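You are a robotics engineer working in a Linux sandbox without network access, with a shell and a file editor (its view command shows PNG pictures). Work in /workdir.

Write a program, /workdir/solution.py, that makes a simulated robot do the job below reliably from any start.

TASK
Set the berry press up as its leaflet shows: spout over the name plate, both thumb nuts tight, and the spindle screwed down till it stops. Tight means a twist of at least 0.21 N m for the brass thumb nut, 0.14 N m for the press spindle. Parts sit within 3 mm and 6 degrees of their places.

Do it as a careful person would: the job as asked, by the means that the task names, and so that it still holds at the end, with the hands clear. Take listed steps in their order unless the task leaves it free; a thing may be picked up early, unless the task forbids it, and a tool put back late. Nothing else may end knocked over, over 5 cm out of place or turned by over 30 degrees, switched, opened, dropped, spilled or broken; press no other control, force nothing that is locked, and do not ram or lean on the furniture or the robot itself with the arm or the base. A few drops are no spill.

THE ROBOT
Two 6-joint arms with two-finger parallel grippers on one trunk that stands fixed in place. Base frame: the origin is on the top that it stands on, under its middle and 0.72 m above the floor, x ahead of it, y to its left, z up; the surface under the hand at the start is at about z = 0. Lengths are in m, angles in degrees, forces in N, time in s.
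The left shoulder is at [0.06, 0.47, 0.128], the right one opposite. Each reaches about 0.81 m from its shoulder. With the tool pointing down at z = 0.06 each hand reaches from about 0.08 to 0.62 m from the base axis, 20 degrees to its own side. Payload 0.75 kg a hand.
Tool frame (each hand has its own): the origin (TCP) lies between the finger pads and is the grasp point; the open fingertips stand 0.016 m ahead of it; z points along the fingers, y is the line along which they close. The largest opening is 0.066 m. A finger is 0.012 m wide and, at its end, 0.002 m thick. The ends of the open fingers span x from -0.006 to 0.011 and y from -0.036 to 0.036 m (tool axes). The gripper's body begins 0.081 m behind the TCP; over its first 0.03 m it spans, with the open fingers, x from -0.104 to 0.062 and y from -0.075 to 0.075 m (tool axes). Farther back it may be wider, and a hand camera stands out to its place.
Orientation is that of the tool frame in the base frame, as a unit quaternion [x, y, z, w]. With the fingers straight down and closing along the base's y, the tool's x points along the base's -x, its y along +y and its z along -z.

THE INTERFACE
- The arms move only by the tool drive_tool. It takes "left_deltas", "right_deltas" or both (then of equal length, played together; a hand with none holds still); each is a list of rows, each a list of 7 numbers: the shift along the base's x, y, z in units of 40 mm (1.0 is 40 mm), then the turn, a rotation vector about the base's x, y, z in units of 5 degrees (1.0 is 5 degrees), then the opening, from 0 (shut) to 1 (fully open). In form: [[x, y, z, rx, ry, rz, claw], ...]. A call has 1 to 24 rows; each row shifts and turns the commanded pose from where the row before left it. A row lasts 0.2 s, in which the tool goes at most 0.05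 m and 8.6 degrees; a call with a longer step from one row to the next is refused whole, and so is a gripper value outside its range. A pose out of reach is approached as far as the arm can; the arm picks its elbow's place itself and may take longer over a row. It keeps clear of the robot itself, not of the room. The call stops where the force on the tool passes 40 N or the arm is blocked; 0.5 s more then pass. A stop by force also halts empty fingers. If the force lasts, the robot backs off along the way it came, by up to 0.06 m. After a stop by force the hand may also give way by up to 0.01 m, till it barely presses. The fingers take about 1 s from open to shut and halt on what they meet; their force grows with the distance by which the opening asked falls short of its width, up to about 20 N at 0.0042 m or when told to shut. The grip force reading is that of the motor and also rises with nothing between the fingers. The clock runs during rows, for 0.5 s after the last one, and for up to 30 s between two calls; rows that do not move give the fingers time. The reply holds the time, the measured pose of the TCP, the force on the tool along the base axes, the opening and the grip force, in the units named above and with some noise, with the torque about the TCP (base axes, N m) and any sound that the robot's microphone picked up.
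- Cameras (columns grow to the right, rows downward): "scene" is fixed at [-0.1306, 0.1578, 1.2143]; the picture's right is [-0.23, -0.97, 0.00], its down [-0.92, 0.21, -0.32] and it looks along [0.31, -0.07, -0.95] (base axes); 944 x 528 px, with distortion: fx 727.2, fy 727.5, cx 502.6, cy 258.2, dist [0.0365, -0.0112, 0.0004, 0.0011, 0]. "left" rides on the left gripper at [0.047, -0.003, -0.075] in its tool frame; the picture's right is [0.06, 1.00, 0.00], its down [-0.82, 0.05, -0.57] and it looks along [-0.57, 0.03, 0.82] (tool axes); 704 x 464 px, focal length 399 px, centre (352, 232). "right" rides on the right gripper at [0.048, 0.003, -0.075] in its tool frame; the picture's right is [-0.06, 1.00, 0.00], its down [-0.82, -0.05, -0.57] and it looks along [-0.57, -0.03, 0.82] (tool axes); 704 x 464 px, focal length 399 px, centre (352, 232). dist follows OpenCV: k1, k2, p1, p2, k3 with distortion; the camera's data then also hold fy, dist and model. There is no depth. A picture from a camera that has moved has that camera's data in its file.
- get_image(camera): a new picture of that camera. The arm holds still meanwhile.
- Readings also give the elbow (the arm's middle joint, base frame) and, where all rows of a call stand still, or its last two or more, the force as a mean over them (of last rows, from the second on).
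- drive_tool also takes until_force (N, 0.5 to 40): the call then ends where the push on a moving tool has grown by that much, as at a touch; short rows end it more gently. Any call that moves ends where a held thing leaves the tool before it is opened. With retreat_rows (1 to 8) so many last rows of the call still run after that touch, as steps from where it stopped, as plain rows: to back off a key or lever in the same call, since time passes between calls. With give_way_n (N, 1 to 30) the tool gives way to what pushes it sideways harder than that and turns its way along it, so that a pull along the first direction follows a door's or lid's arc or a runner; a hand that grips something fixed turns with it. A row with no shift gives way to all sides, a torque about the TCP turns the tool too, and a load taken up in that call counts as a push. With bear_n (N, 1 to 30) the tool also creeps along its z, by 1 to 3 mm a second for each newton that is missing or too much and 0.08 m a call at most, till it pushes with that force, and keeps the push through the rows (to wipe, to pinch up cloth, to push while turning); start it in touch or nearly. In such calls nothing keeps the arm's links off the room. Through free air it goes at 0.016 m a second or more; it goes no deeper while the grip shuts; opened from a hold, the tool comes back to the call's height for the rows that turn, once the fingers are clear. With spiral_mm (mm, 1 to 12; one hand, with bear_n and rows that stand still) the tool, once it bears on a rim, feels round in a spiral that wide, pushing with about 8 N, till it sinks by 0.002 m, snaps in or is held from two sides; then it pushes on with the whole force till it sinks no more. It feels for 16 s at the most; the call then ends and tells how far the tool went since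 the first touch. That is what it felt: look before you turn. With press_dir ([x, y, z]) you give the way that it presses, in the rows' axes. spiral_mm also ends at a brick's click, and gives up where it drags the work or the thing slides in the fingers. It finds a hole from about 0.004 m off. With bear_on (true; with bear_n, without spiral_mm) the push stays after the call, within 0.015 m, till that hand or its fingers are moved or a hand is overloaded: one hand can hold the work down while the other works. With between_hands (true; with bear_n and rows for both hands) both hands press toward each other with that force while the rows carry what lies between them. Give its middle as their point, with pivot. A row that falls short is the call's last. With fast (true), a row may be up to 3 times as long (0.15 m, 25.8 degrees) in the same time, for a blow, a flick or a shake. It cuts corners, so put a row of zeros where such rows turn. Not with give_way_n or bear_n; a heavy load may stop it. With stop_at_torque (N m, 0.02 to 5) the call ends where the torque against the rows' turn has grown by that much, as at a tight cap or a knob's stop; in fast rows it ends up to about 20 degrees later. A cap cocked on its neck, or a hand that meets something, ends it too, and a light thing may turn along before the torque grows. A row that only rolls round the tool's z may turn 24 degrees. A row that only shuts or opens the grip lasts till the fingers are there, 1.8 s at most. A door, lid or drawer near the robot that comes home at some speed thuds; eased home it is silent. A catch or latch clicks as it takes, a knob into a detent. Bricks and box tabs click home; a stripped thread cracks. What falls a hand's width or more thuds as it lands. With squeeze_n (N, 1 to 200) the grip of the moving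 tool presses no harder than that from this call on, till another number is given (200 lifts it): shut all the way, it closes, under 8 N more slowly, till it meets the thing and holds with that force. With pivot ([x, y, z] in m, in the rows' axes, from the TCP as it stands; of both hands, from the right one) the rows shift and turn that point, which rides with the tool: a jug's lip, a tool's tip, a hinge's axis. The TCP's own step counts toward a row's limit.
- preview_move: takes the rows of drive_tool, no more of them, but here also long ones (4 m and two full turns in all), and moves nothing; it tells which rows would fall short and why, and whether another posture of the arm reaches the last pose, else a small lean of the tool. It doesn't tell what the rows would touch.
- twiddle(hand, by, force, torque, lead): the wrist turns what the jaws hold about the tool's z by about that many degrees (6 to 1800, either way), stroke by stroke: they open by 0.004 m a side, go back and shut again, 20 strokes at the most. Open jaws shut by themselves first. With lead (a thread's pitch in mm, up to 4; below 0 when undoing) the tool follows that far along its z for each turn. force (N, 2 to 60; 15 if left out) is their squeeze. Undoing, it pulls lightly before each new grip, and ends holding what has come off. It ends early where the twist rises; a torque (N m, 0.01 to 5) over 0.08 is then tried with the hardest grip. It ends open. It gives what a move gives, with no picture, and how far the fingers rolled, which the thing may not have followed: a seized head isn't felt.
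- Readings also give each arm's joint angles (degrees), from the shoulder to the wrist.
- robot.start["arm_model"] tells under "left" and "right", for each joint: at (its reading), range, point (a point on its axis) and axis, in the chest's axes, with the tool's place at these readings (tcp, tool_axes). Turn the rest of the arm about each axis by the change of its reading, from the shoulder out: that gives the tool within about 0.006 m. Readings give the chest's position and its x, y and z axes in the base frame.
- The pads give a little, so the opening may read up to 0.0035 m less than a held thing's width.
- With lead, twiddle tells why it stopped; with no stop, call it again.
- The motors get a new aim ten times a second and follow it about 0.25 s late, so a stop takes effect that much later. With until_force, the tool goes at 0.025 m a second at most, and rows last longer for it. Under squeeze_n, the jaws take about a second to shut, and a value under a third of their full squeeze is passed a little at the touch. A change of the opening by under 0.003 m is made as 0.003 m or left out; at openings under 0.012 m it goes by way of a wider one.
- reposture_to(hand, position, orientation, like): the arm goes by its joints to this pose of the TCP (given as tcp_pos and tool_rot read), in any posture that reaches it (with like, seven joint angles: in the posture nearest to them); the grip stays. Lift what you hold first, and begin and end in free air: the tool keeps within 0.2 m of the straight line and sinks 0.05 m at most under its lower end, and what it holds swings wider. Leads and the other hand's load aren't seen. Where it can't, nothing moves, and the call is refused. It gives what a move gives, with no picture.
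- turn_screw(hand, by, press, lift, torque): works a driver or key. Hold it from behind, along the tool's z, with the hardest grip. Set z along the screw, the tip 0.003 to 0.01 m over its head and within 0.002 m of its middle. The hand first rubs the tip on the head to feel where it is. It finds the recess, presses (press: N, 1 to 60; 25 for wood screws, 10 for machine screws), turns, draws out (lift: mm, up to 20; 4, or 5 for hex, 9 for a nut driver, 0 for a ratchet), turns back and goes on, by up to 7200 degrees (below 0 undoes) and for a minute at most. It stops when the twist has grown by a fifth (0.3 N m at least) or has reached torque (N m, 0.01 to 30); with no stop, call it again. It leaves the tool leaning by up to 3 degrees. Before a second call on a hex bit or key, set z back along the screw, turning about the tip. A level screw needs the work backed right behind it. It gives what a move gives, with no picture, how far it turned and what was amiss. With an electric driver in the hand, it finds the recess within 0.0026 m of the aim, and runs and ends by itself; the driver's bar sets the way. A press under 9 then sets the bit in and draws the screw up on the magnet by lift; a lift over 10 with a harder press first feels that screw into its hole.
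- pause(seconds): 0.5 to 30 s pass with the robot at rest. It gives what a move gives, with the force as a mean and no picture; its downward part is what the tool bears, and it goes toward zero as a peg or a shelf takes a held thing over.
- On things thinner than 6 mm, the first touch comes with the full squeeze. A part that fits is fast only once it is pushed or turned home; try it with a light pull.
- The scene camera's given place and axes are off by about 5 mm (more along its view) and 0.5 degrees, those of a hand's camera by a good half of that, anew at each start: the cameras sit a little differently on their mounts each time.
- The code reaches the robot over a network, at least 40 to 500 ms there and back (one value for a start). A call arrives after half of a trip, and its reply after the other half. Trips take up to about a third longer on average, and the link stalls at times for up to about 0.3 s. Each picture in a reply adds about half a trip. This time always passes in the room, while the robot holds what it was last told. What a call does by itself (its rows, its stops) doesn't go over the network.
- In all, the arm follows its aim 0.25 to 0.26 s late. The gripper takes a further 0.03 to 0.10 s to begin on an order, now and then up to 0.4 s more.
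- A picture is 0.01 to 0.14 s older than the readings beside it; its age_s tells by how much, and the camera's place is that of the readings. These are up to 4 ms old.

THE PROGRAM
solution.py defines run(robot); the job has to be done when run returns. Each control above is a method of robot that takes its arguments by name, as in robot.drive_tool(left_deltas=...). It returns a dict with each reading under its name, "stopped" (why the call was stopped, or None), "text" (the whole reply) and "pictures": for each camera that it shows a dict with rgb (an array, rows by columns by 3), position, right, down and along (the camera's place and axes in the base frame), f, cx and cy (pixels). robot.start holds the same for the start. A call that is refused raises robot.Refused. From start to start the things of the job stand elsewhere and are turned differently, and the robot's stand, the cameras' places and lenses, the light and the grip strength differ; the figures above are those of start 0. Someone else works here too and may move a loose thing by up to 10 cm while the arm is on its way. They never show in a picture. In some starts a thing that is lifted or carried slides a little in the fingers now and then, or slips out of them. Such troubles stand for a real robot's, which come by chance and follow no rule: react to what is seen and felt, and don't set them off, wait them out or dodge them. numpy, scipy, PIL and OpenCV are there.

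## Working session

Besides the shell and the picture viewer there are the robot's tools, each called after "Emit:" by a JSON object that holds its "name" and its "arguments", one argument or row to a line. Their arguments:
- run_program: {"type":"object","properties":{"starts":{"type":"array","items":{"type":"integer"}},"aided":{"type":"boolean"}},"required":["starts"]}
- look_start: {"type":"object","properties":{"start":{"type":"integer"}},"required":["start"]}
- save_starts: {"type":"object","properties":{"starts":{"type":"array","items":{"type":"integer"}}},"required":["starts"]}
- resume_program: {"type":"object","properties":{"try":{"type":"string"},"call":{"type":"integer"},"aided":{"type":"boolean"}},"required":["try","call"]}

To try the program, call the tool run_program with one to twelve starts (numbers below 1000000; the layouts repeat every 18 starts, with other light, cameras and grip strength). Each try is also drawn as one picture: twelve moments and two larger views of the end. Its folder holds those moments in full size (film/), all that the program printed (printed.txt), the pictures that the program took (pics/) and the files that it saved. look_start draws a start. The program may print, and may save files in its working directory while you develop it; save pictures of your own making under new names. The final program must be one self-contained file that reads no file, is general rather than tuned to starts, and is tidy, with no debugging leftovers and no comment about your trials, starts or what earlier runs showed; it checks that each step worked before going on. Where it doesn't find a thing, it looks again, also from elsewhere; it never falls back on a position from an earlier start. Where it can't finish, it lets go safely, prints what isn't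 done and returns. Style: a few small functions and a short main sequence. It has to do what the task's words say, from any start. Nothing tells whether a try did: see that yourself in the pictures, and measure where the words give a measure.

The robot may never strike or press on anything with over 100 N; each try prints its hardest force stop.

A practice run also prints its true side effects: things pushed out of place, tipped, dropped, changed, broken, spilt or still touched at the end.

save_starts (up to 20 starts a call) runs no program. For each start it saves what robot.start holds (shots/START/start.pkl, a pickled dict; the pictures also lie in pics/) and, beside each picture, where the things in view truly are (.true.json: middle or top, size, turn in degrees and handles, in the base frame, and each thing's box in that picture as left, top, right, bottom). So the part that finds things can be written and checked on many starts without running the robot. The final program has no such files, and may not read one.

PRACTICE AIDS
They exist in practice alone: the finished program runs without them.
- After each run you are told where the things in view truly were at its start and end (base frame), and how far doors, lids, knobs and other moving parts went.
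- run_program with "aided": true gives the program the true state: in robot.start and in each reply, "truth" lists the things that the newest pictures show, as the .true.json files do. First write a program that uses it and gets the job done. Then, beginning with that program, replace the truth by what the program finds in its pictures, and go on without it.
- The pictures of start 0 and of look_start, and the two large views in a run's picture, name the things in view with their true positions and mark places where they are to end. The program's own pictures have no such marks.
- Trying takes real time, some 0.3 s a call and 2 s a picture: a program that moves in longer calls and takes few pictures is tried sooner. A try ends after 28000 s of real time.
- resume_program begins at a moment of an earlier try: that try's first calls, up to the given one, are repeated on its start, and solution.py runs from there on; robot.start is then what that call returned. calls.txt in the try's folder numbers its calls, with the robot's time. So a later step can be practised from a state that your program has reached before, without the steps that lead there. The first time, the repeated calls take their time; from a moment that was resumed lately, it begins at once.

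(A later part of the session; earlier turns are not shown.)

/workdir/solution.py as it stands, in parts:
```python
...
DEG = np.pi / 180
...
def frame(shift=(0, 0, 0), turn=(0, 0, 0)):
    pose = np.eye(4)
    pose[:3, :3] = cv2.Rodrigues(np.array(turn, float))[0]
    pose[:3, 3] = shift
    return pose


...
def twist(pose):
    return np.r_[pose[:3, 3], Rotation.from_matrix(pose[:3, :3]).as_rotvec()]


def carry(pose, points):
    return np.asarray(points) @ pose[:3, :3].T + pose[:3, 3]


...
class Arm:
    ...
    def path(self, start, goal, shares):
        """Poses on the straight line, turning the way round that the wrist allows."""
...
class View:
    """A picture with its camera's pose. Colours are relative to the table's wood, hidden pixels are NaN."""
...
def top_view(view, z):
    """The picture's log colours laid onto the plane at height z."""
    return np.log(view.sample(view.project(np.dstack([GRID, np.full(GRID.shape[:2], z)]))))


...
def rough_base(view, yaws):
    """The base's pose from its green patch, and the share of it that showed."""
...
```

View /workdir/tmp/m.png

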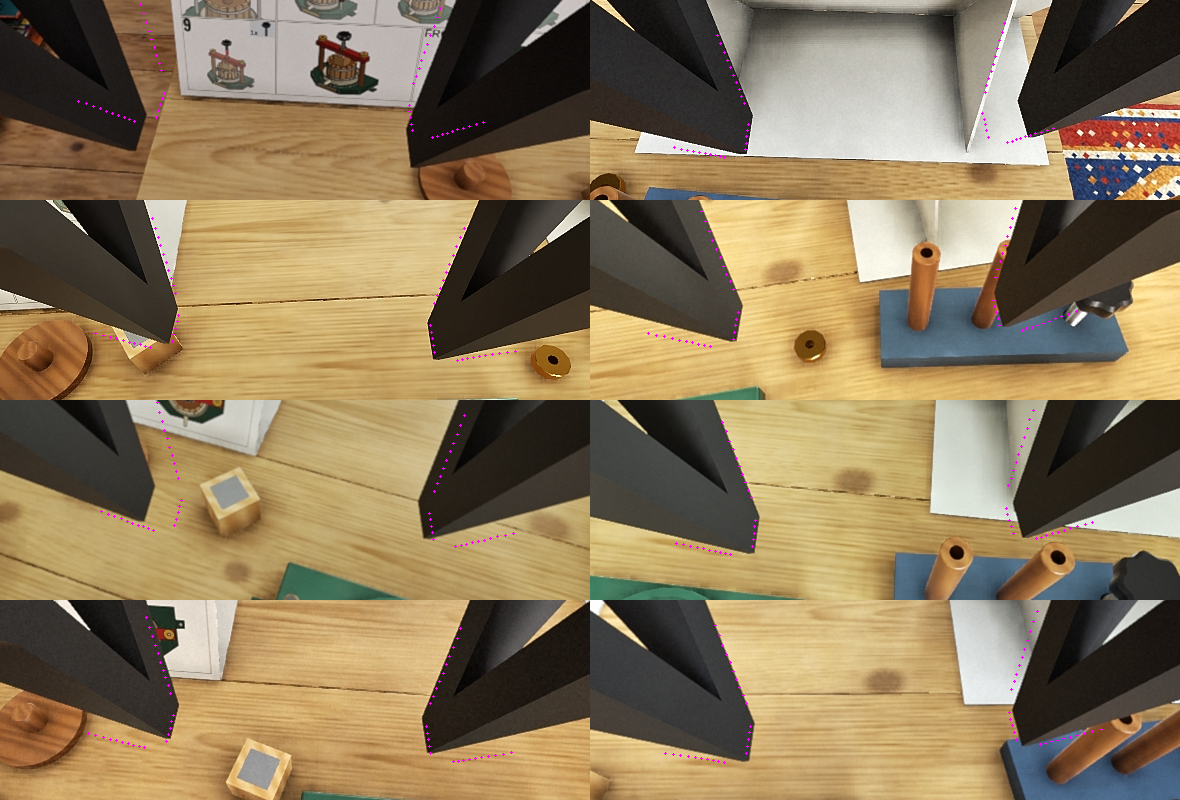

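```bash
cd /workdir && cat build.sh && wc -l src/* && cat src/a_geom.py src/b_arm.py
```

```text
#!/bin/bash
cd /workdir; cat src/*.py "$@" > solution.py; python3 -m py_compile solution.py && echo built $(wc -l < solution.py)
   79 src/a_geom.py
  141 src/b_arm.py
  114 src/c_vision.py
   71 src/d_parts.py
  405 total
"""Sets up the berry press: pan, drum, plate, block, columns, yoke, thumb nuts, spindle.

The arms' readings are off by degrees, so both arms are first calibrated on pictures of the press
base. Each part is then found, picked, measured in the hand by both hand cameras, and lowered home.
Poses are 4 x 4 matrices; lengths are in m and angles in rad unless a name says otherwise.
"""
import itertools

import cv2
import numpy as np
from numpy.linalg import inv, norm
from scipy.ndimage import gaussian_filter1d
from scipy.spatial.transform import Rotation

DEG = np.pi / 180


class Trouble(Exception):
    """A step that did not work."""


# ---------------------------------------------------------------- geometry

def frame(shift=(0, 0, 0), turn=(0, 0, 0)):
    pose = np.eye(4)
    pose[:3, :3] = cv2.Rodrigues(np.array(turn, float))[0]
    pose[:3, 3] = shift
    return pose


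def spin(yaw):
    return frame(turn=(0, 0, yaw))


def twist(pose):
    return np.r_[pose[:3, 3], Rotation.from_matrix(pose[:3, :3]).as_rotvec()]


def carry(pose, points):
    return np.asarray(points) @ pose[:3, :3].T + pose[:3, 3]


def raised(pose, height):
    return frame((0, 0, height)) @ pose


def heading(pose):
    """Turn about the vertical, read off the y axis, which a leaning tool keeps level."""
    return np.arctan2(-pose[0, 1], pose[1, 1])


def tilt(pose):
    return np.arccos(np.clip(pose[2, 2], -1, 1))


def wrap(angle, period=2 * np.pi):
    return (angle + period / 2) % period - period / 2


def tool(position, yaw, lean=0.0):
    """A tool pose with the fingers down, their tips swung ahead by lean."""
    return frame(position, (0, 0, yaw)) @ frame(turn=(0, np.pi - lean, 0))


def corners(*spans):
    return np.array(list(itertools.product(*spans)), float)


def solve(residuals, start, spread, noise, rounds=4):
    """Robust least squares; spread is how far each unknown is expected to lie from zero."""
    x = np.array(start, float)
    for _ in range(rounds):
        r = residuals(x) / noise
        slope = np.array([(residuals(x + step) / noise - r) / 1e-3 for step in np.diag(spread) * 1e-3])
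        weighted = slope / (1 + r ** 2)
        x -= spread * np.linalg.solve(weighted @ slope.T + np.eye(len(x)), weighted @ r + x / spread)
    return x


# ---------------------------------------------------------------- arms

OPENING = 0.066
TIP = 0.016
JOINT_LOW = np.array([-170, -88, 12, -170, 10, -168]) * DEG
JOINT_HIGH = np.array([170, 78, 160, 170, 123, 168]) * DEG


def finger_hulls(width):
    """Convex pieces of both fingers at this opening, in the tool frame."""
    hulls = []
    for side in (-1, 1):
        y = side * (width / 2 + np.array([0, 0.003, 0.02, 0.045]))
        hulls.append(np.r_[corners((-0.007, 0.007), y[:2], [TIP]), corners((-0.025, 0.025), y[[0, 2]], [-0.048])])
        hulls.append(corners((-0.027, 0.027), y[[0, 3]], (-0.052, -0.075)))
    return hulls


class Arm:
    """One arm, driven in true coordinates: the readings corrected by the calibrated joint offsets."""

    def __init__(self, robot, side):
        self.robot, self.side = robot, side
        model = robot.start["arm_model"][side]
        shoulder, elbow, wrist = np.array(model["point"])[[1, 3, 5]]
        self.shoulder = shoulder + robot.start["chest position"]
        self.links = norm([elbow - shoulder, wrist - elbow, model["tcp"] - wrist], axis=1)
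        self.offsets, self.mount = np.zeros(6), np.eye(4)
        self.band = np.array([0.15, 0.75, 0.4, 0.18, 0.18, 0.22]) * DEG  # half of each joint's dead band
        self.play = np.zeros(6)  # where in that band each command lies
        self.claw = 1.0
        self.note(robot.start)
        self.lens = inv(self.reading) @ camera_pose(robot.start["pictures"][side])

    def forward(self, q):
        upper, fore, hand = self.links
        return (frame(self.shoulder, (0, 0, q[0])) @ frame(turn=(0, q[1], 0)) @ frame((0, 0, upper), (0, q[2], 0))
                @ frame((0, 0, fore), (0, 0, q[3])) @ frame(turn=(0, q[4], 0)) @ frame((0, 0, hand), (0, 0, q[5])))

    def joints(self, pose):
        upper, fore, hand = self.links
        wrist = pose[:3, 3] - hand * pose[:3, 2] - self.shoulder
        bend = np.arccos(np.clip((wrist @ wrist - upper ** 2 - fore ** 2) / (2 * upper * fore), -1, 1))
        swing = np.arctan2(wrist[1], wrist[0])
        rise = np.arctan2(norm(wrist[:2]), wrist[2]) - np.arctan2(fore * np.sin(bend), upper + fore * np.cos(bend))
        rest = (spin(swing) @ frame(turn=(0, rise + bend, 0)))[:3, :3].T @ pose[:3, :3]
        return np.array([swing, rise, bend, np.arctan2(rest[1, 2], rest[0, 2]),
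                         np.arccos(np.clip(rest[2, 2], -1, 1)), np.arctan2(rest[2, 1], -rest[2, 0])])

    def room(self, pose):
        """How far the nearest joint would be from its limit at this pose."""
        q = self.joints(pose) - self.offsets
        return min((q - JOINT_LOW).min(), (JOINT_HIGH - q).min())

    def azimuth(self, point):
        return np.arctan2(point[1] - self.shoulder[1], point[0] - self.shoulder[0])

    @property
    def pose(self):
        return self.forward(self.q + self.offsets)

    def note(self, reply):
        self.reply = reply
        self.reading = frame(reply[self.side + "_tcp_pos"], Rotation.from_quat(reply[self.side + "_tool_rot"]).as_rotvec())
        self.q = self.joints(self.reading)
        self.width = reply[self.side + "_width"]

    def path(self, start, goal, shares):
        """Poses on the straight line, turning the way round that the wrist allows."""
        yaws = [self.azimuth(p[:3, 3]) + wrap(heading(p) - self.azimuth(p[:3, 3])) for p in (start, goal)]
        first, last = spin(-yaws[0]) @ start, spin(-yaws[1]) @ goal
        swing = twist(last @ inv(first))[3:]
        poses = [spin(yaws[0] + s * (yaws[1] - yaws[0])) @ frame(turn=s * swing) @ first for s in shares]
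        for s, pose in zip(shares, poses):
            pose[:3, 3] = start[:3, 3] + s * (goal[:3, 3] - start[:3, 3])
        return poses

    def row(self, shift=(0, 0, 0), turn=(0, 0, 0)):
        return [float(v) for v in (*np.divide(shift, 0.04), *np.divide(turn, 5 * DEG), self.claw)]

    def drive(self, rows, **options):
        for first in range(0, len(rows), 24):
            self.note(self.robot.drive_tool(**{self.side + "_deltas": rows[first:first + 24]}, **options))
            if self.reply["stopped"]:
                break
        return self.reply["stopped"]

    def step(self, goal, pace=0.03, **options):
        """One go at a pose; each joint that has to move is aimed beyond it by its dead band."""
        q, wanted = self.q, self.joints(goal) - self.offsets
        way = np.sign(wanted - q)
        if abs(wanted - q).max() > 5 * DEG:
            way = np.sign(wanted + self.offsets - self.joints(self.path(self.pose, goal, [0.85])[0]))
        lead = way * np.maximum(self.band, way * self.play)
        aim = np.where(abs(wanted - q) > 0.05 * DEG, wanted + lead, q + self.play)
        start, end = self.forward(q + self.play), self.forward(aim)
        turn = sum(norm(twist(b @ inv(a))[3:]) for a, b in itertools.pairwise(self.path(start, end, (0, 0.5, 1))))
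        count = int(max(norm(end[:3, 3] - start[:3, 3]) / pace, turn / (6 * DEG))) + 1
        even = np.linspace(0, 1, count + 1)
        poses = self.path(start, end, even - 0.3 * np.sin(2 * np.pi * even) / (2 * np.pi))
        rows = [self.row(b[:3, 3] - a[:3, 3], twist(b @ inv(a))[3:]) for a, b in itertools.pairwise(poses)]
        stopped = self.drive(rows + [self.row()] * (count > 2), **options)
        moved = self.q - q
        self.play = np.clip(aim - self.q, -2.5 * self.band, 2.5 * self.band)
        slid = (abs(moved) > 0.12 * DEG) & (moved * way > 0) | (abs(moved) > 2 * DEG)
        self.play[slid] = (way * self.band)[slid]
        return stopped

    def miss(self, goal, point=(0, 0, 0)):
        """What a point of the tool frame lacks of its place at the goal."""
        return carry(goal, point) - carry(self.pose, point)

    def move(self, goal, within=0.012, point=(0, 0, 0), tries=4, pace=0.03):
        for _ in range(tries):
            if self.step(goal, pace):
                raise Trouble(f"the {self.side} arm was stopped: {self.reply['stopped']}")
            if norm(self.miss(goal, point) * (1, 1, 0.6)) < within and norm(twist(goal @ inv(self.pose))[3:]) < within * 8:
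                return True
        return False

    def grip(self, width, **options):
        self.claw = min(width / OPENING, 1.0)
        self.drive([self.row()] * 3, **options)

    def camera(self, picture):
        """The true pose of the camera that took this picture."""
        read = camera_pose(picture) @ inv(self.lens)
        return self.forward(self.joints(read) + self.offsets) @ self.lens @ self.mount

    def look(self):
        picture = self.robot.get_image(camera=self.side)["pictures"][self.side]
        view = View(picture, self.camera(picture))
        view.hide(carry(view.pose @ inv(self.lens @ self.mount), hull) for hull in finger_hulls(self.width))
        return view

    def facing(self, target, yaw, lean, distance):
        """The tool pose that puts the target between the fingers in the picture, so far from the camera."""
        eye = tool((0, 0, 0), yaw, lean) @ self.lens
        return tool(target - eye[:3, 3] - distance * carry(eye, (0, -0.05, 1)) + distance * eye[:3, 3], yaw, lean)
```

```bash
cd /workdir && cat src/c_vision.py src/d_parts.py && cat tmp/t1.py && cat tmp/mont.py && ls runs shots
```

```text
# ---------------------------------------------------------------- pictures

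def camera_pose(picture):
    axes = np.c_[picture["right"], picture["down"], picture["along"]]
    return frame(picture["position"], Rotation.from_matrix(axes).as_rotvec())


class View:
    """A picture with its camera's pose. Colours are relative to the table's wood, hidden pixels are NaN."""

    def __init__(self, picture, pose=None):
        self.picture = picture
        self.pose = camera_pose(picture) if pose is None else pose
        rgb = picture["rgb"].astype(np.float32) + 4
        some = rgb[::4, ::4].reshape(-1, 3)
        red, green, blue = some.T
        woody = (red > 90) & (green > 0.68 * red) & (green < 0.97 * red) & (blue < 0.82 * green) & (blue > 0.35 * green)
        self.rgb = rgb / np.median(some[woody] if woody.sum() > 100 else some, axis=0)

    def project(self, points, pose=None):
        pose, picture = self.pose if pose is None else pose, self.picture
        local = (points - pose[:3, 3]) @ pose[:3, :3]
        flat = local[..., :2] / np.maximum(local[..., 2:], 0.004)
        if picture.get("dist") is not None:
            square = np.minimum((flat ** 2).sum(-1, keepdims=True), 1)
            flat = flat * (1 + picture["dist"][0] * square + picture["dist"][1] * square ** 2)
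        return flat * picture["f"] + (picture["cx"] - 0.5, picture["cy"] - 0.5)

    def hide(self, hulls):
        mask = np.zeros(self.rgb.shape[:2], np.uint8)
        for hull in hulls:
            cv2.fillConvexPoly(mask, cv2.convexHull(self.project(hull).round().astype(np.int32)), 1)
        self.rgb = np.where(cv2.dilate(mask, np.ones((5, 5)))[..., None], np.float32("nan"), self.rgb)
        return self

    def sample(self, pixels):
        u, v = np.clip(pixels, -9, 9999).astype(np.float32).transpose(2, 0, 1)
        return cv2.remap(self.rgb, u, v, cv2.INTER_LINEAR, borderValue=(np.nan,) * 3)


# An edge is a row of nine: its point, its direction, and the colour weights in which the side to its
# left, as the camera sees it, is higher. Weights of zero stand for any change of colour.
ANY, LIGHT, DARK = (0, 0, 0), (0.35, 0.35, 0.35), (-0.35, -0.35, -0.35)
GREEN, GREY, RED = (-1, 1, 0), (-0.6, 0, 0.6), (1, -1, 0)


def line(start, end, count, colour=ANY):
    along = np.subtract(end, start)
    points = start + np.outer((np.arange(count) + 0.5) / count, along)
    return np.c_[points, np.tile([*along / norm(along), *colour], (count, 1))]


def arc(radius, z, count, colour=ANY, middle=0.0, half=np.pi, centre=(0, 0)):
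    a = middle + half * ((2 * np.arange(count) + 1) / count - 1)
    return np.c_[centre[0] + radius * np.cos(a), centre[1] + radius * np.sin(a), np.full(count, z),
                 -np.sin(a), np.cos(a), np.tile([0, *colour], (count, 1))]


def bearing(eye, centre=(0, 0)):
    return np.arctan2(eye[1] - centre[1], eye[0] - centre[0])


def flanks(radius, low, high, eye, count, colour=ANY, centre=(0, 0)):
    """The two outlines of an upright cylinder."""
    half = np.arccos(min(radius / norm(eye[:2] - centre), 1))
    right, left = (centre + radius * np.array([np.cos(a), np.sin(a)]) for a in bearing(eye, centre) + np.array([half, -half]))
    return np.r_[line((*right, low), (*right, high), count, colour), line((*left, high), (*left, low), count, colour)]


def prism(outline, low, high, eye, spacing, colour=ANY, inner=False):
    """The outline of an upright prism; with inner, also the top edges of the faces toward the eye."""
    edges = []
    for a, b in zip(outline, np.roll(outline, -1, axis=0)):
        count = int(norm(b - a) / spacing) + 1
        seen = (b[1] - a[1]) * (eye[0] - a[0]) > (b[0] - a[0]) * (eye[1] - a[1])
        edges.append(line((*a, low if seen else high), (*b, low if seen else high), count, colour))
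        if seen and inner:
            edges.append(line((*a, high), (*b, high), count))
    return np.vstack(edges)


def contrast(view, pose, edges, reach):
    """Each edge's pixel and normal, and the strength of its colour step at offsets along that normal."""
    pixels = view.project(carry(pose, edges[:, :3]))
    along = view.project(carry(pose, edges[:, :3] + 1e-4 * edges[:, 3:6])) - pixels
    along /= norm(along, axis=1, keepdims=True) + 1e-12
    normals = np.c_[-along[:, 1], along[:, 0]]
    offsets = np.arange(-reach - 2.5, reach + 2.6, 0.5)
    across = pixels[:, None] + offsets[:, None] * normals[:, None]
    profile = np.mean([view.sample(across + k * along[:, None]) for k in (-1, 0, 1)], axis=0)
    fall = -gaussian_filter1d(profile, 1.6, axis=1, order=1, truncate=3)[:, 5:-5]
    level = 0.4 + 0.6 * gaussian_filter1d(profile.mean(-1), 1.6, axis=1, truncate=3)[:, 5:-5]
    strength = np.where(edges[:, 6:].any(1)[:, None], (fall * edges[:, None, 6:]).sum(-1), 0.5 * norm(fall, axis=-1))
    return pixels, normals, offsets[5:-5], strength / level


def match(view, pose, edges, reach):
    """The edges found within reach (pixels): their model points, pixels and normals, and how many were in sight."""
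    pixels, normals, offsets, strength = contrast(view, pose, edges, reach)
    in_sight = np.isfinite(strength[:, abs(offsets) < 1.1]).all(1)
    before, here, after = strength[:, :-2], strength[:, 1:-1], strength[:, 2:]
    peaks = np.where((here >= before) & (here > after), np.minimum(here, 0.06 + 0.1 * here), 0)
    best = np.arange(len(edges)), np.argmax(peaks * np.exp(-0.7 * (offsets[1:-1] / reach) ** 2), axis=1)
    found = in_sight & (peaks[best] > 0.008)
    before, here, after = before[best][found], here[best][found], after[best][found]
    shift = offsets[1:-1][best[1]][found] + 0.25 * (after - before) / (2 * here - before - after)
    return edges[found, :3], pixels[found] + shift[:, None] * normals[found], normals[found], in_sight.sum()


def misfit(view, pose, matched, camera=None):
    points, pixels, normals, _ = matched
    return ((view.project(carry(pose, points), camera) - pixels) * normals).sum(1)


# ---------------------------------------------------------------- the kit
# Each part's frame stands at the middle of its foot. The base's x points away from the name plate.

BASE_OUTLINE = np.array([(0.075, -0.109), (0.075, 0.109), (-0.03, 0.109), (-0.075, 0.05), (-0.075, -0.05), (-0.03, -0.109)])
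BASE_TOP, ROD_TOP, ROD_Y, ROD_RADIUS = 0.0215, 0.168, 0.088, 0.0039


def rod_edges(eye):
    return np.vstack([edges for rod in ((0, ROD_Y), (0, -ROD_Y)) for edges in (
        flanks(ROD_RADIUS, ROD_TOP - 0.014, ROD_TOP - 0.003, eye, 6, GREY, rod),
        arc(0.003, ROD_TOP, 4, GREY, bearing(eye, rod) + np.pi, 0.5, rod))])


def base_edges(eye):
    outline = prism(BASE_OUTLINE, 0, BASE_TOP, eye, 0.007, GREEN)
    name_plate = (outline[:, 0] < -0.074) & (outline[:, 2] == 0)
    return np.r_[outline[~name_plate], arc(0.0716, 0.028, 16, LIGHT, bearing(eye), 1.2), rod_edges(eye)]


GRID = np.stack(np.meshgrid(np.arange(-0.12, 0.66, 0.002), np.arange(-0.7, 0.7, 0.002), indexing="ij"), -1)


def top_view(view, z):
    """The picture's log colours laid onto the plane at height z."""
    return np.log(view.sample(view.project(np.dstack([GRID, np.full(GRID.shape[:2], z)]))))


def stamp(outline, yaw):
    half = int(norm(outline, axis=1).max() / 0.002) + 2
    cells = carry(spin(yaw), np.c_[outline, 0 * outline[:, 0]])[:, 1::-1] / 0.002 + half
    return cv2.fillPoly(np.zeros((2 * half + 1,) * 2, np.float32), [(cells * 16).round().astype(np.int32)], 1, shift=4)


def rough_base(view, yaws):
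    """The base's pose from its green patch, and the share of it that showed."""
    red, green, blue = top_view(view, 0.018).transpose(2, 0, 1)
    votes = np.float32(green - red > 0.35) * (blue - green < 0.6) - (abs(green - red) < 0.15) * (abs(blue - red) < 0.3)
    found = []
    for yaw in yaws:
        mask = stamp(BASE_OUTLINE, yaw)
        score = cv2.filter2D(votes.astype(np.float32), -1, mask / mask.sum())
        found.append((score.max(), *GRID.reshape(-1, 2)[score.argmax()], yaw))
    share, x, y, yaw = max(found)
    return frame((x, y, 0), (0, 0, yaw)), share


def calibrate(arms, views, base):
    """Fits the joint offsets, the camera mounts and the base's pose to pictures of the base."""
    spread = np.r_[0.05, 0.05, 0.2, np.tile(np.r_[np.array([1, 1, 1, 3, 3, 4]) * DEG, [0.003] * 3, [0.3 * DEG] * 3], 2)]

    def adopt(x):
        for arm, own in zip(arms, x[3:].reshape(2, 12)):
            arm.offsets, arm.mount = own[:6].copy(), frame(own[6:9], own[9:])
        for arm, view in views:
            view.pose = arm.camera(view.picture)
        return base @ frame((x[0], x[1], 0), (0, 0, x[2]))

    def residuals(x):
        pose = adopt(x)
        return np.concatenate([misfit(view, pose, found) for (_, view), found in zip(views, matches)])

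    x = np.zeros(len(spread))
    seen_at = [rough_base(view, heading(base) + np.arange(-12, 13, 2) * DEG)[0] for _, view in views]
    for reach in (12, 8, 5, 3, 2.5):
        matches = [match(view, pose, base_edges(carry(inv(pose), view.pose[:3, 3])), reach)
                   for (_, view), pose in zip(views, seen_at)]
        x = solve(residuals, x, spread, noise=reach / 4, rounds=8 if reach > 8 else 3)
        seen_at = [adopt(x)] * len(views)
    return seen_at[0], (abs(residuals(x)) < 1).sum() / sum(found[3] for found in matches)


import sys,pickle,time; sys.path.insert(0,'.')
from solution import *
np.set_printoptions(precision=4, suppress=True, linewidth=200)
class R: pass
for s in (0,1,8,15):
    r=R(); r.start=pickle.load(open(f'shots/{s}/start.pkl','rb')); D=pickle.load(open(f'runs/005_start{s}/log.pkl','rb'))
    arms=[Arm(r,'left'),Arm(r,'right')]; t=time.time()
    base,sh=rough_base(View(D['scene']),np.arange(-40,41,2)*DEG)
    for idx in ([0,3,6,8,10,13],range(15)):
        views=[]
        for a in arms:
            a.offsets=np.zeros(6); a.mount=np.eye(4)
            V=[e for e in D['log'] if e['tag']=='view' and e['side']==a.side]
            for i in idx:
                v=View(V[i]['pic'],a.camera(V[i]['pic'])); v.hide(carry(v.pose@inv(a.lens),h) for h in finger_hulls(.066)); views.append((a,v))
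        b,q=calibrate(arms,views,base)
        print(s,round(float(sh),2),twist(b)[[0,1,5]],round(q,2),round(time.time()-t,1))
        for a in arms: print('   ',(a.offsets/DEG).round(2),(twist(a.mount)[:3]*1e3).round(1),(twist(a.mount)[3:]/DEG).round(2))
D=pickle.load(open('runs/006_start8/log.pkl','rb')); ims=[]
r.start=pickle.load(open(f'shots/8/start.pkl','rb'))
for p,m in zip([D['pics'][i] for i in (0,2,4,6,8,10)],[(-.6,-.3,-4)]*3+[(-2.4,.6,0)]*3):
    a=Arm(r,p['side']); a.mount=frame(np.array(m)*1e-3); v=View(p['pic'],a.camera(p['pic'])); v.hide(carry(v.pose@inv(a.lens@a.mount),h) for h in finger_hulls(p['w']))
    im=p['pic']['rgb'][:,:,::-1].copy(); im[np.isnan(v.rgb[...,0]),0]=200; ims.append(cv2.resize(cv2.rotate(im,1),None,fx=.6,fy=.6))
cv2.imwrite('tmp/m.png',np.vstack([np.hstack(ims[:3]),np.hstack(ims[3:])]))
import sys, cv2, numpy as np
# usage: mont.py out cols scale rot files...
out,cols,sc,rot=sys.argv[1],int(sys.argv[2]),float(sys.argv[3]),int(sys.argv[4])
ims=[]
for f in sys.argv[5:]:
    im=cv2.imread(f)
    if rot: im=cv2.rotate(im,cv2.ROTATE_180)
    im=cv2.resize(im,None,fx=sc,fy=sc,interpolation=cv2.INTER_AREA if sc<1 else cv2.INTER_CUBIC)
    cv2.putText(im,f.split('/')[-1][:-4],(4,16),0,0.55,(255,0,255),2)
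    ims.append(im)
h=max(i.shape[0] for i in ims); w=max(i.shape[1] for i in ims)
ims=[cv2.copyMakeBorder(i,0,h-i.shape[0],0,w-i.shape[1],0) for i in ims]
while len(ims)%cols: ims.append(np.zeros_like(ims[0]))
cv2.imwrite(out,np.vstack([np.hstack(ims[i:i+cols]) for i in range(0,len(ims),cols)]))
runs:
002_start1
003_start0
004_start0
005_start0
005_start1
005_start15
005_start8
006_start8

shots:
0
1
10
11
12
13
14
15
16
17
2
3
4
5
6
7
8
9
```

View /workdir/start0/pics/000_scene.png

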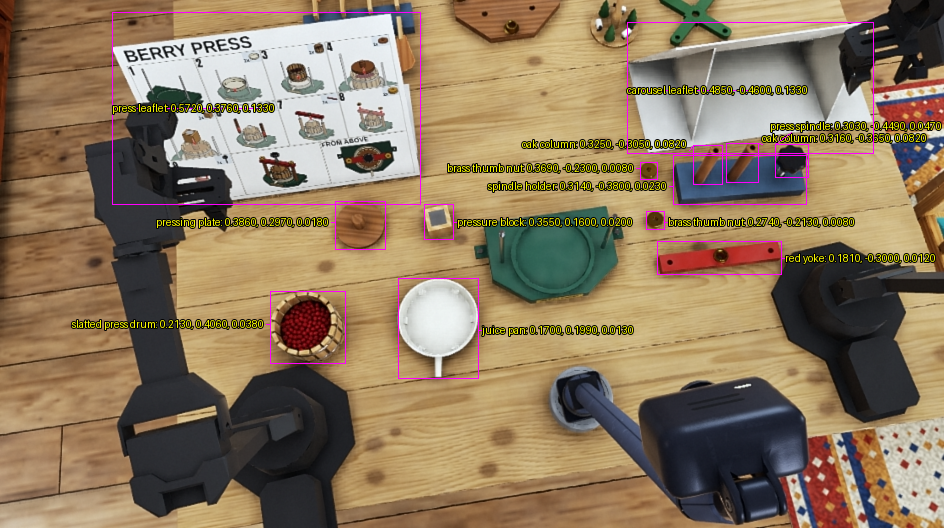

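```bash
cd /workdir && ls runs/004_start0/pics runs/003_start0/pics | head -80; cat shots/0/pics/000_scene.true.json | head -c 5000; python3 tmp/mont.py tmp/m.png 3 0.8 1 $(ls runs/004_start0/pics/*.png | grep -v scene | head -12)
```

```text
runs/003_start0/pics:
000_left.json
000_left.png
000_right.json
000_right.png
000_scene.json
000_scene.png
002_left.json
002_left.png
004_left.json
004_left.png
007_left.json
007_left.png
009_left.json
009_left.png
012_left.json
012_left.png
015_left.json
015_left.png
017_left.json
017_left.png
020_left.json
020_left.png
023_left.json
023_left.png
025_left.json
025_left.png
028_left.json
028_left.png
031_left.json
031_left.png
033_left.json
033_left.png
038_left.json
038_left.png
040_left.json
040_left.png

runs/004_start0/pics:
000_left.json
000_left.png
000_right.json
000_right.png
000_scene.json
000_scene.png
003_left.json
003_left.png
006_left.json
006_left.png
009_left.json
009_left.png
012_left.json
012_left.png
016_left.json
016_left.png
020_left.json
020_left.png
022_left.json
022_left.png
024_left.json
024_left.png
029_right.json
029_right.png
032_right.json
032_right.png
035_right.json
035_right.png
037_right.json
037_right.png
041_right.json
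041_right.png
042_scene.json
042_scene.png
{"time_s": 0.0, "things": [{"name": "juice pan", "centre": [0.17, 0.199, 0.013], "size": [0.134, 0.165, 0.027], "yaw": -102.0, "tilt": 0, "foot_top_z": [0.0, 0.027], "box": [398, 278, 478, 378]}, {"name": "slatted press drum", "centre": [0.213, 0.406, 0.038], "size": [0.105, 0.105, 0.075], "yaw": -96.0, "tilt": 0, "foot_top_z": [0.0, 0.075], "box": [270, 291, 345, 363]}, {"name": "pressing plate", "centre": [0.386, 0.297, 0.018], "size": [0.087, 0.087, 0.036], "yaw": -108.0, "tilt": 0, "foot_top_z": [0.0, 0.036], "box": [335, 201, 385, 249]}, {"name": "pressure block", "centre": [0.355, 0.16, 0.02], "size": [0.042, 0.042, 0.04], "yaw": -90.0, "tilt": 0, "foot_top_z": [0.0, 0.04], "box": [424, 204, 453, 239]}, {"name": "red yoke", "centre": [0.181, -0.3, 0.012], "size": [0.208, 0.03, 0.024], "yaw": -96.0, "tilt": 0, "foot_top_z": [0.0, 0.024], "box": [657, 241, 781, 274]}, {"name": "oak column", "centre": [0.325, -0.305, 0.082], "size": [0.02, 0.02, 0.112], "yaw": -99.0, "tilt": 0, "foot_top_z": [0.026, 0.138], "box": [693, 145, 722, 184]}, {"name": "oak column", "centre": [0.316, -0.365, 0.082], "size": [0.02, 0.02, 0.112], "yaw": -99.0, "tilt": 0, "foot_top_z": [0.026, 0.138], "box": [726, 143, 758, 182]}, {"name": "press spindle", "centre": [0.303, -0.449, 0.047], "size": [0.051, 0.051, 0.086], "yaw": -99.0, "tilt": 0, "foot_top_z": [0.004, 0.09], "box": [775, 144, 808, 177]}, {"name": "brass thumb nut", "centre": [0.274, -0.213, 0.008], "size": [0.03, 0.03, 0.015], "yaw": -94.0, "tilt": 0, "foot_top_z": [0.0, 0.015], "box": [646, 211, 664, 229]}, {"name": "brass thumb nut", "centre": [0.369, -0.23, 0.008], "size": [0.03, 0.03, 0.015], "yaw": -120.0, "tilt": 0, "foot_top_z": [0.0, 0.015], "box": [640, 162, 657, 179]}, {"name":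 "carousel leaflet", "centre": [0.485, -0.46, 0.133], "size": [0.42, 0.193, 0.265], "yaw": 85.0, "tilt": 0, "foot_top_z": [0.0, 0.265], "box": [627, 22, 873, 153]}, {"name": "spindle holder", "centre": [0.314, -0.38, 0.023], "size": [0.22, 0.07, 0.046], "yaw": -99.0, "tilt": 0, "foot_top_z": [0.0, 0.046], "box": [673, 155, 806, 204]}, {"name": "press leaflet", "centre": [0.572, 0.376, 0.133], "size": [0.42, 0.193, 0.265], "yaw": -95.0, "tilt": 0, "foot_top_z": [0.0, 0.265], "box": [112, 12, 420, 204]}]}
```

View /workdir/tmp/m.png

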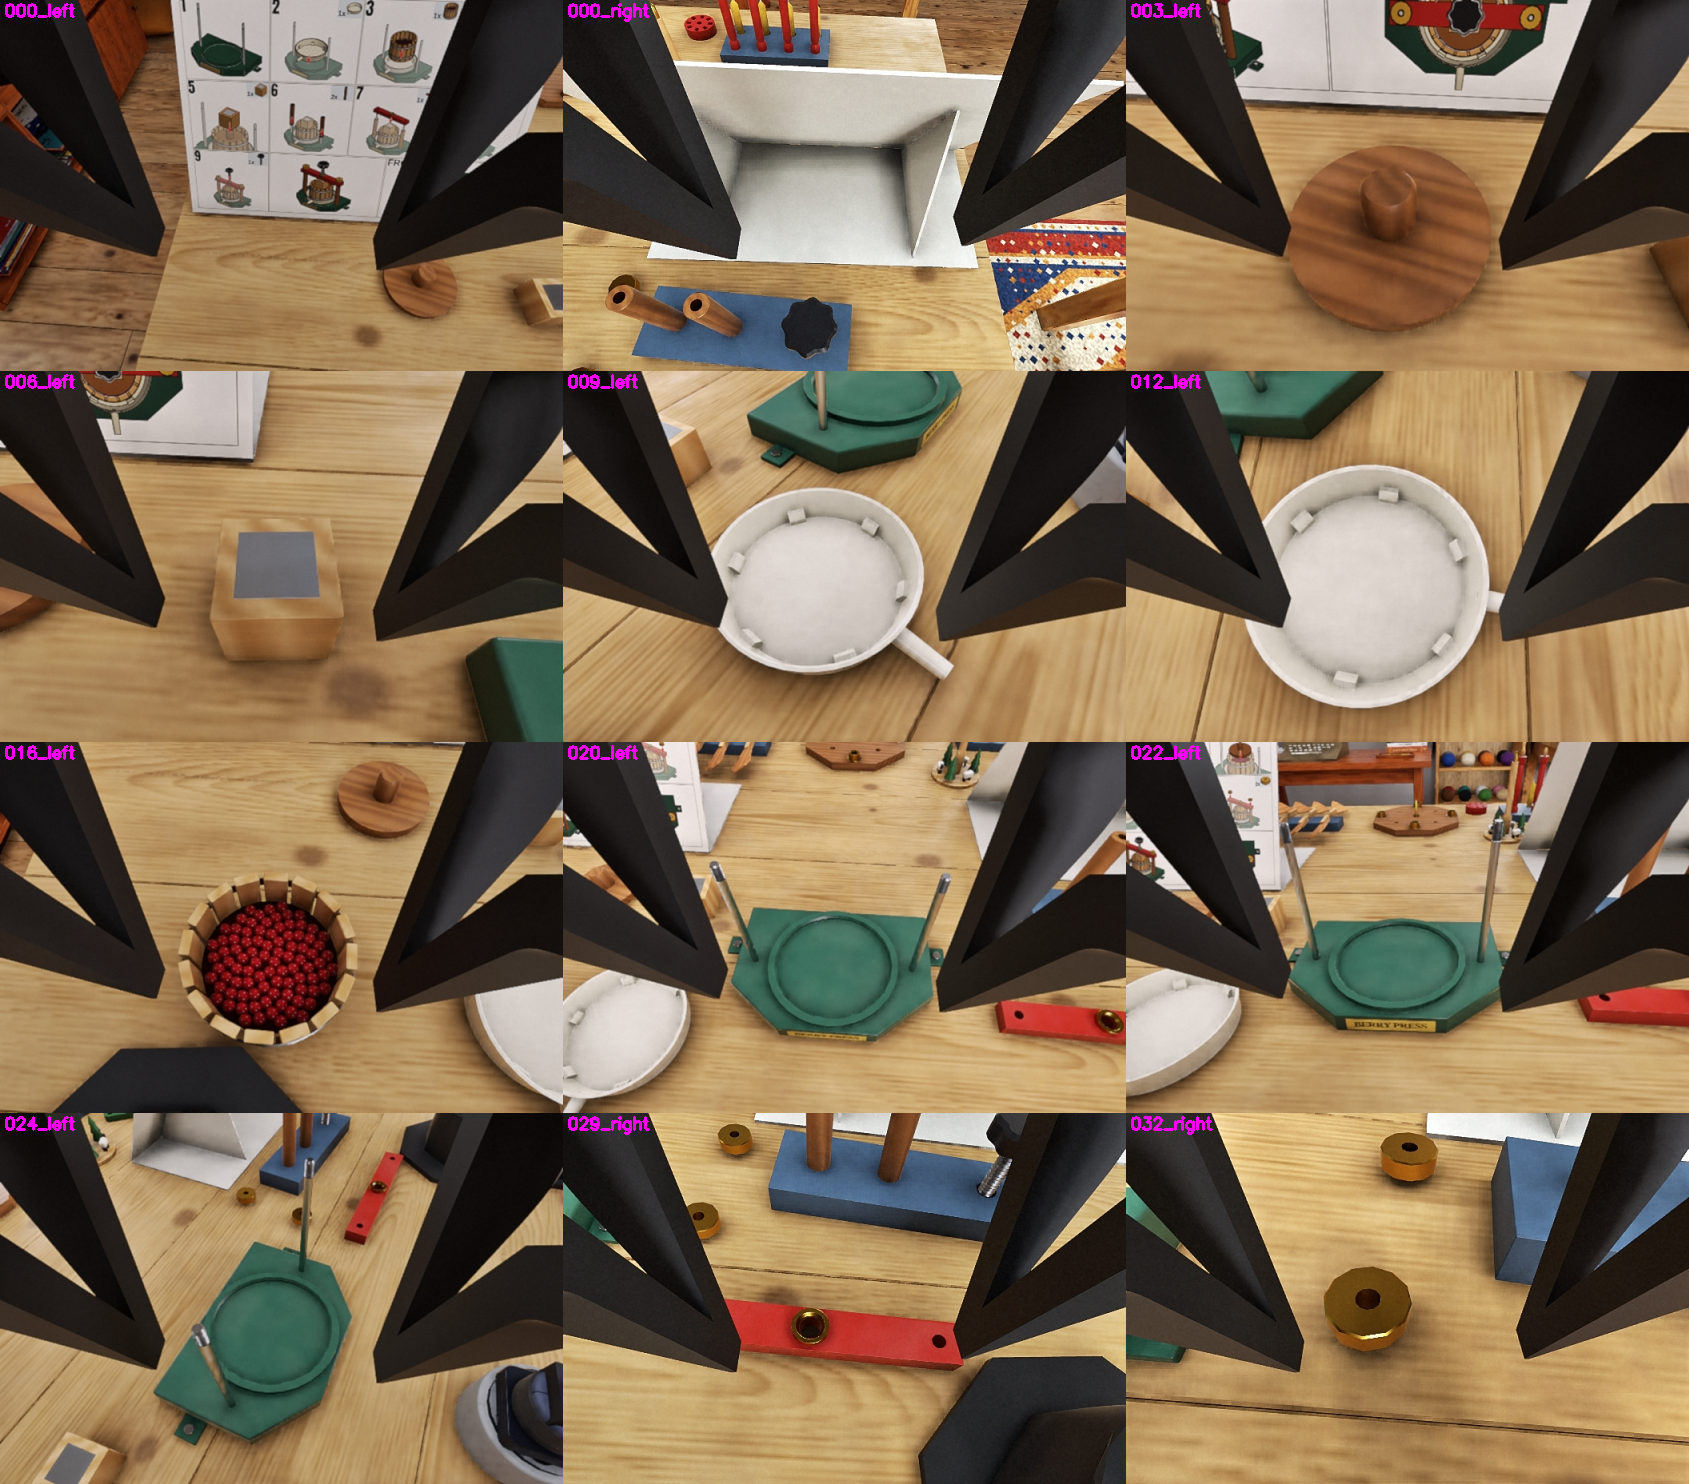

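```bash
cd /workdir && cat > tmp/lay.py <<'E'
import sys,pickle,json,glob; sys.path.insert(0,'.')
from solution import *
ims=[]
for s in range(18):
    st=pickle.load(open(f'shots/{s}/start.pkl','rb'))
    v=View(st['pictures']['scene']); base,sh=rough_base(v,np.arange(-40,41,2)*DEG)
    im=np.nan_to_num(np.exp(top_view(v,0.0)))*np.array([190,160,100]); im=np.clip(im,0,255).astype(np.uint8)[...,::-1].copy()
    T={}
    for f in glob.glob(f'shots/{s}/pics/*.true.json'):
        for t in json.load(open(f))['things']: T[t['name']+str(t['centre'])]=t
    def px(p): return (int((p[1]+.7)/.002),int((p[0]+.12)/.002))
    for t in T.values():
        c=t['centre'];z=t['size']; P=carry(frame(c,(0,0,t['yaw']*DEG)),np.array([[1,1,0],[1,-1,0],[-1,-1,0],[-1,1,0]])*np.array(z)/2)
        cv2.polylines(im,[np.array([px(p) for p in P])],True,(255,0,255),1)
    cv2.drawMarker(im,px((0,0)),(0,255,0)); cv2.drawMarker(im,px((.06,.47)),(0,255,0)); cv2.drawMarker(im,px((.06,-.47)),(0,255,0))
    im=cv2.rotate(im,cv2.ROTATE_180); cv2.putText(im,f'{s} {twist(base)[[0,1]].round(3)}',(5,20),0,.6,(255,0,0),2); ims.append(cv2.resize(im,None,fx=.9,fy=.9))
cv2.imwrite('tmp/m.png',np.vstack([np.hstack(ims[i:i+3]) for i in range(0,18,3)]))
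E
python3 tmp/lay.py; head -c 1500 runs/005_start1/calls.txt
```

```text
1 2.5 s drive_tool
2 4.6 s drive_tool
3 5.0 s get_image
4 8.4 s drive_tool
5 9.7 s drive_tool
6 10.1 s get_image
7 11.5 s drive_tool
8 12.8 s drive_tool
9 13.2 s get_image
10 15.2 s drive_tool
11 16.5 s drive_tool
12 16.9 s get_image
13 18.7 s drive_tool
14 20.0 s drive_tool
15 20.4 s get_image
16 22.6 s drive_tool
17 23.9 s drive_tool
18 24.2 s get_image
19 26.1 s drive_tool
20 27.4 s drive_tool
21 27.8 s get_image
22 29.6 s drive_tool
23 30.9 s drive_tool
24 31.2 s get_image
25 33.5 s drive_tool
26 34.7 s drive_tool
27 35.1 s get_image
28 37.0 s drive_tool
29 38.3 s drive_tool
30 38.6 s get_image
31 40.8 s drive_tool
32 42.0 s drive_tool
33 42.4 s get_image
34 44.5 s drive_tool
35 45.7 s drive_tool
36 46.1 s get_image
37 48.4 s drive_tool
38 49.6 s drive_tool
39 50.0 s get_image
40 52.3 s drive_tool
41 53.5 s drive_tool
42 53.9 s get_image
43 56.5 s drive_tool
44 57.8 s drive_tool
45 58.2 s get_image
46 60.6 s drive_tool
47 61.9 s drive_tool
48 62.2 s get_image
49 63.5 s drive_tool
50 64.6 s drive_tool
51 64.9 s get_image
52 66.2 s drive_tool
53 67.3 s drive_tool
54 67.7 s get_image
55 69.1 s drive_tool
56 70.1 s drive_tool
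57 70.5 s get_image
58 71.8 s drive_tool
59 72.8 s drive_tool
60 73.2 s get_image
61 74.4 s drive_tool
62 75.5 s drive_tool
63 75.9 s get_image
64 77.2 s drive_tool
65 78.2 s drive_tool
66 78.6 s get_image
67 79.8 s drive_tool
68 80.9 s drive_tool
69 81.3 s get_image
70 82.5 s drive_tool
71 83.6 s drive_tool
72 84.0 s get_image
73 85.2 s drive_tool
74 86
```

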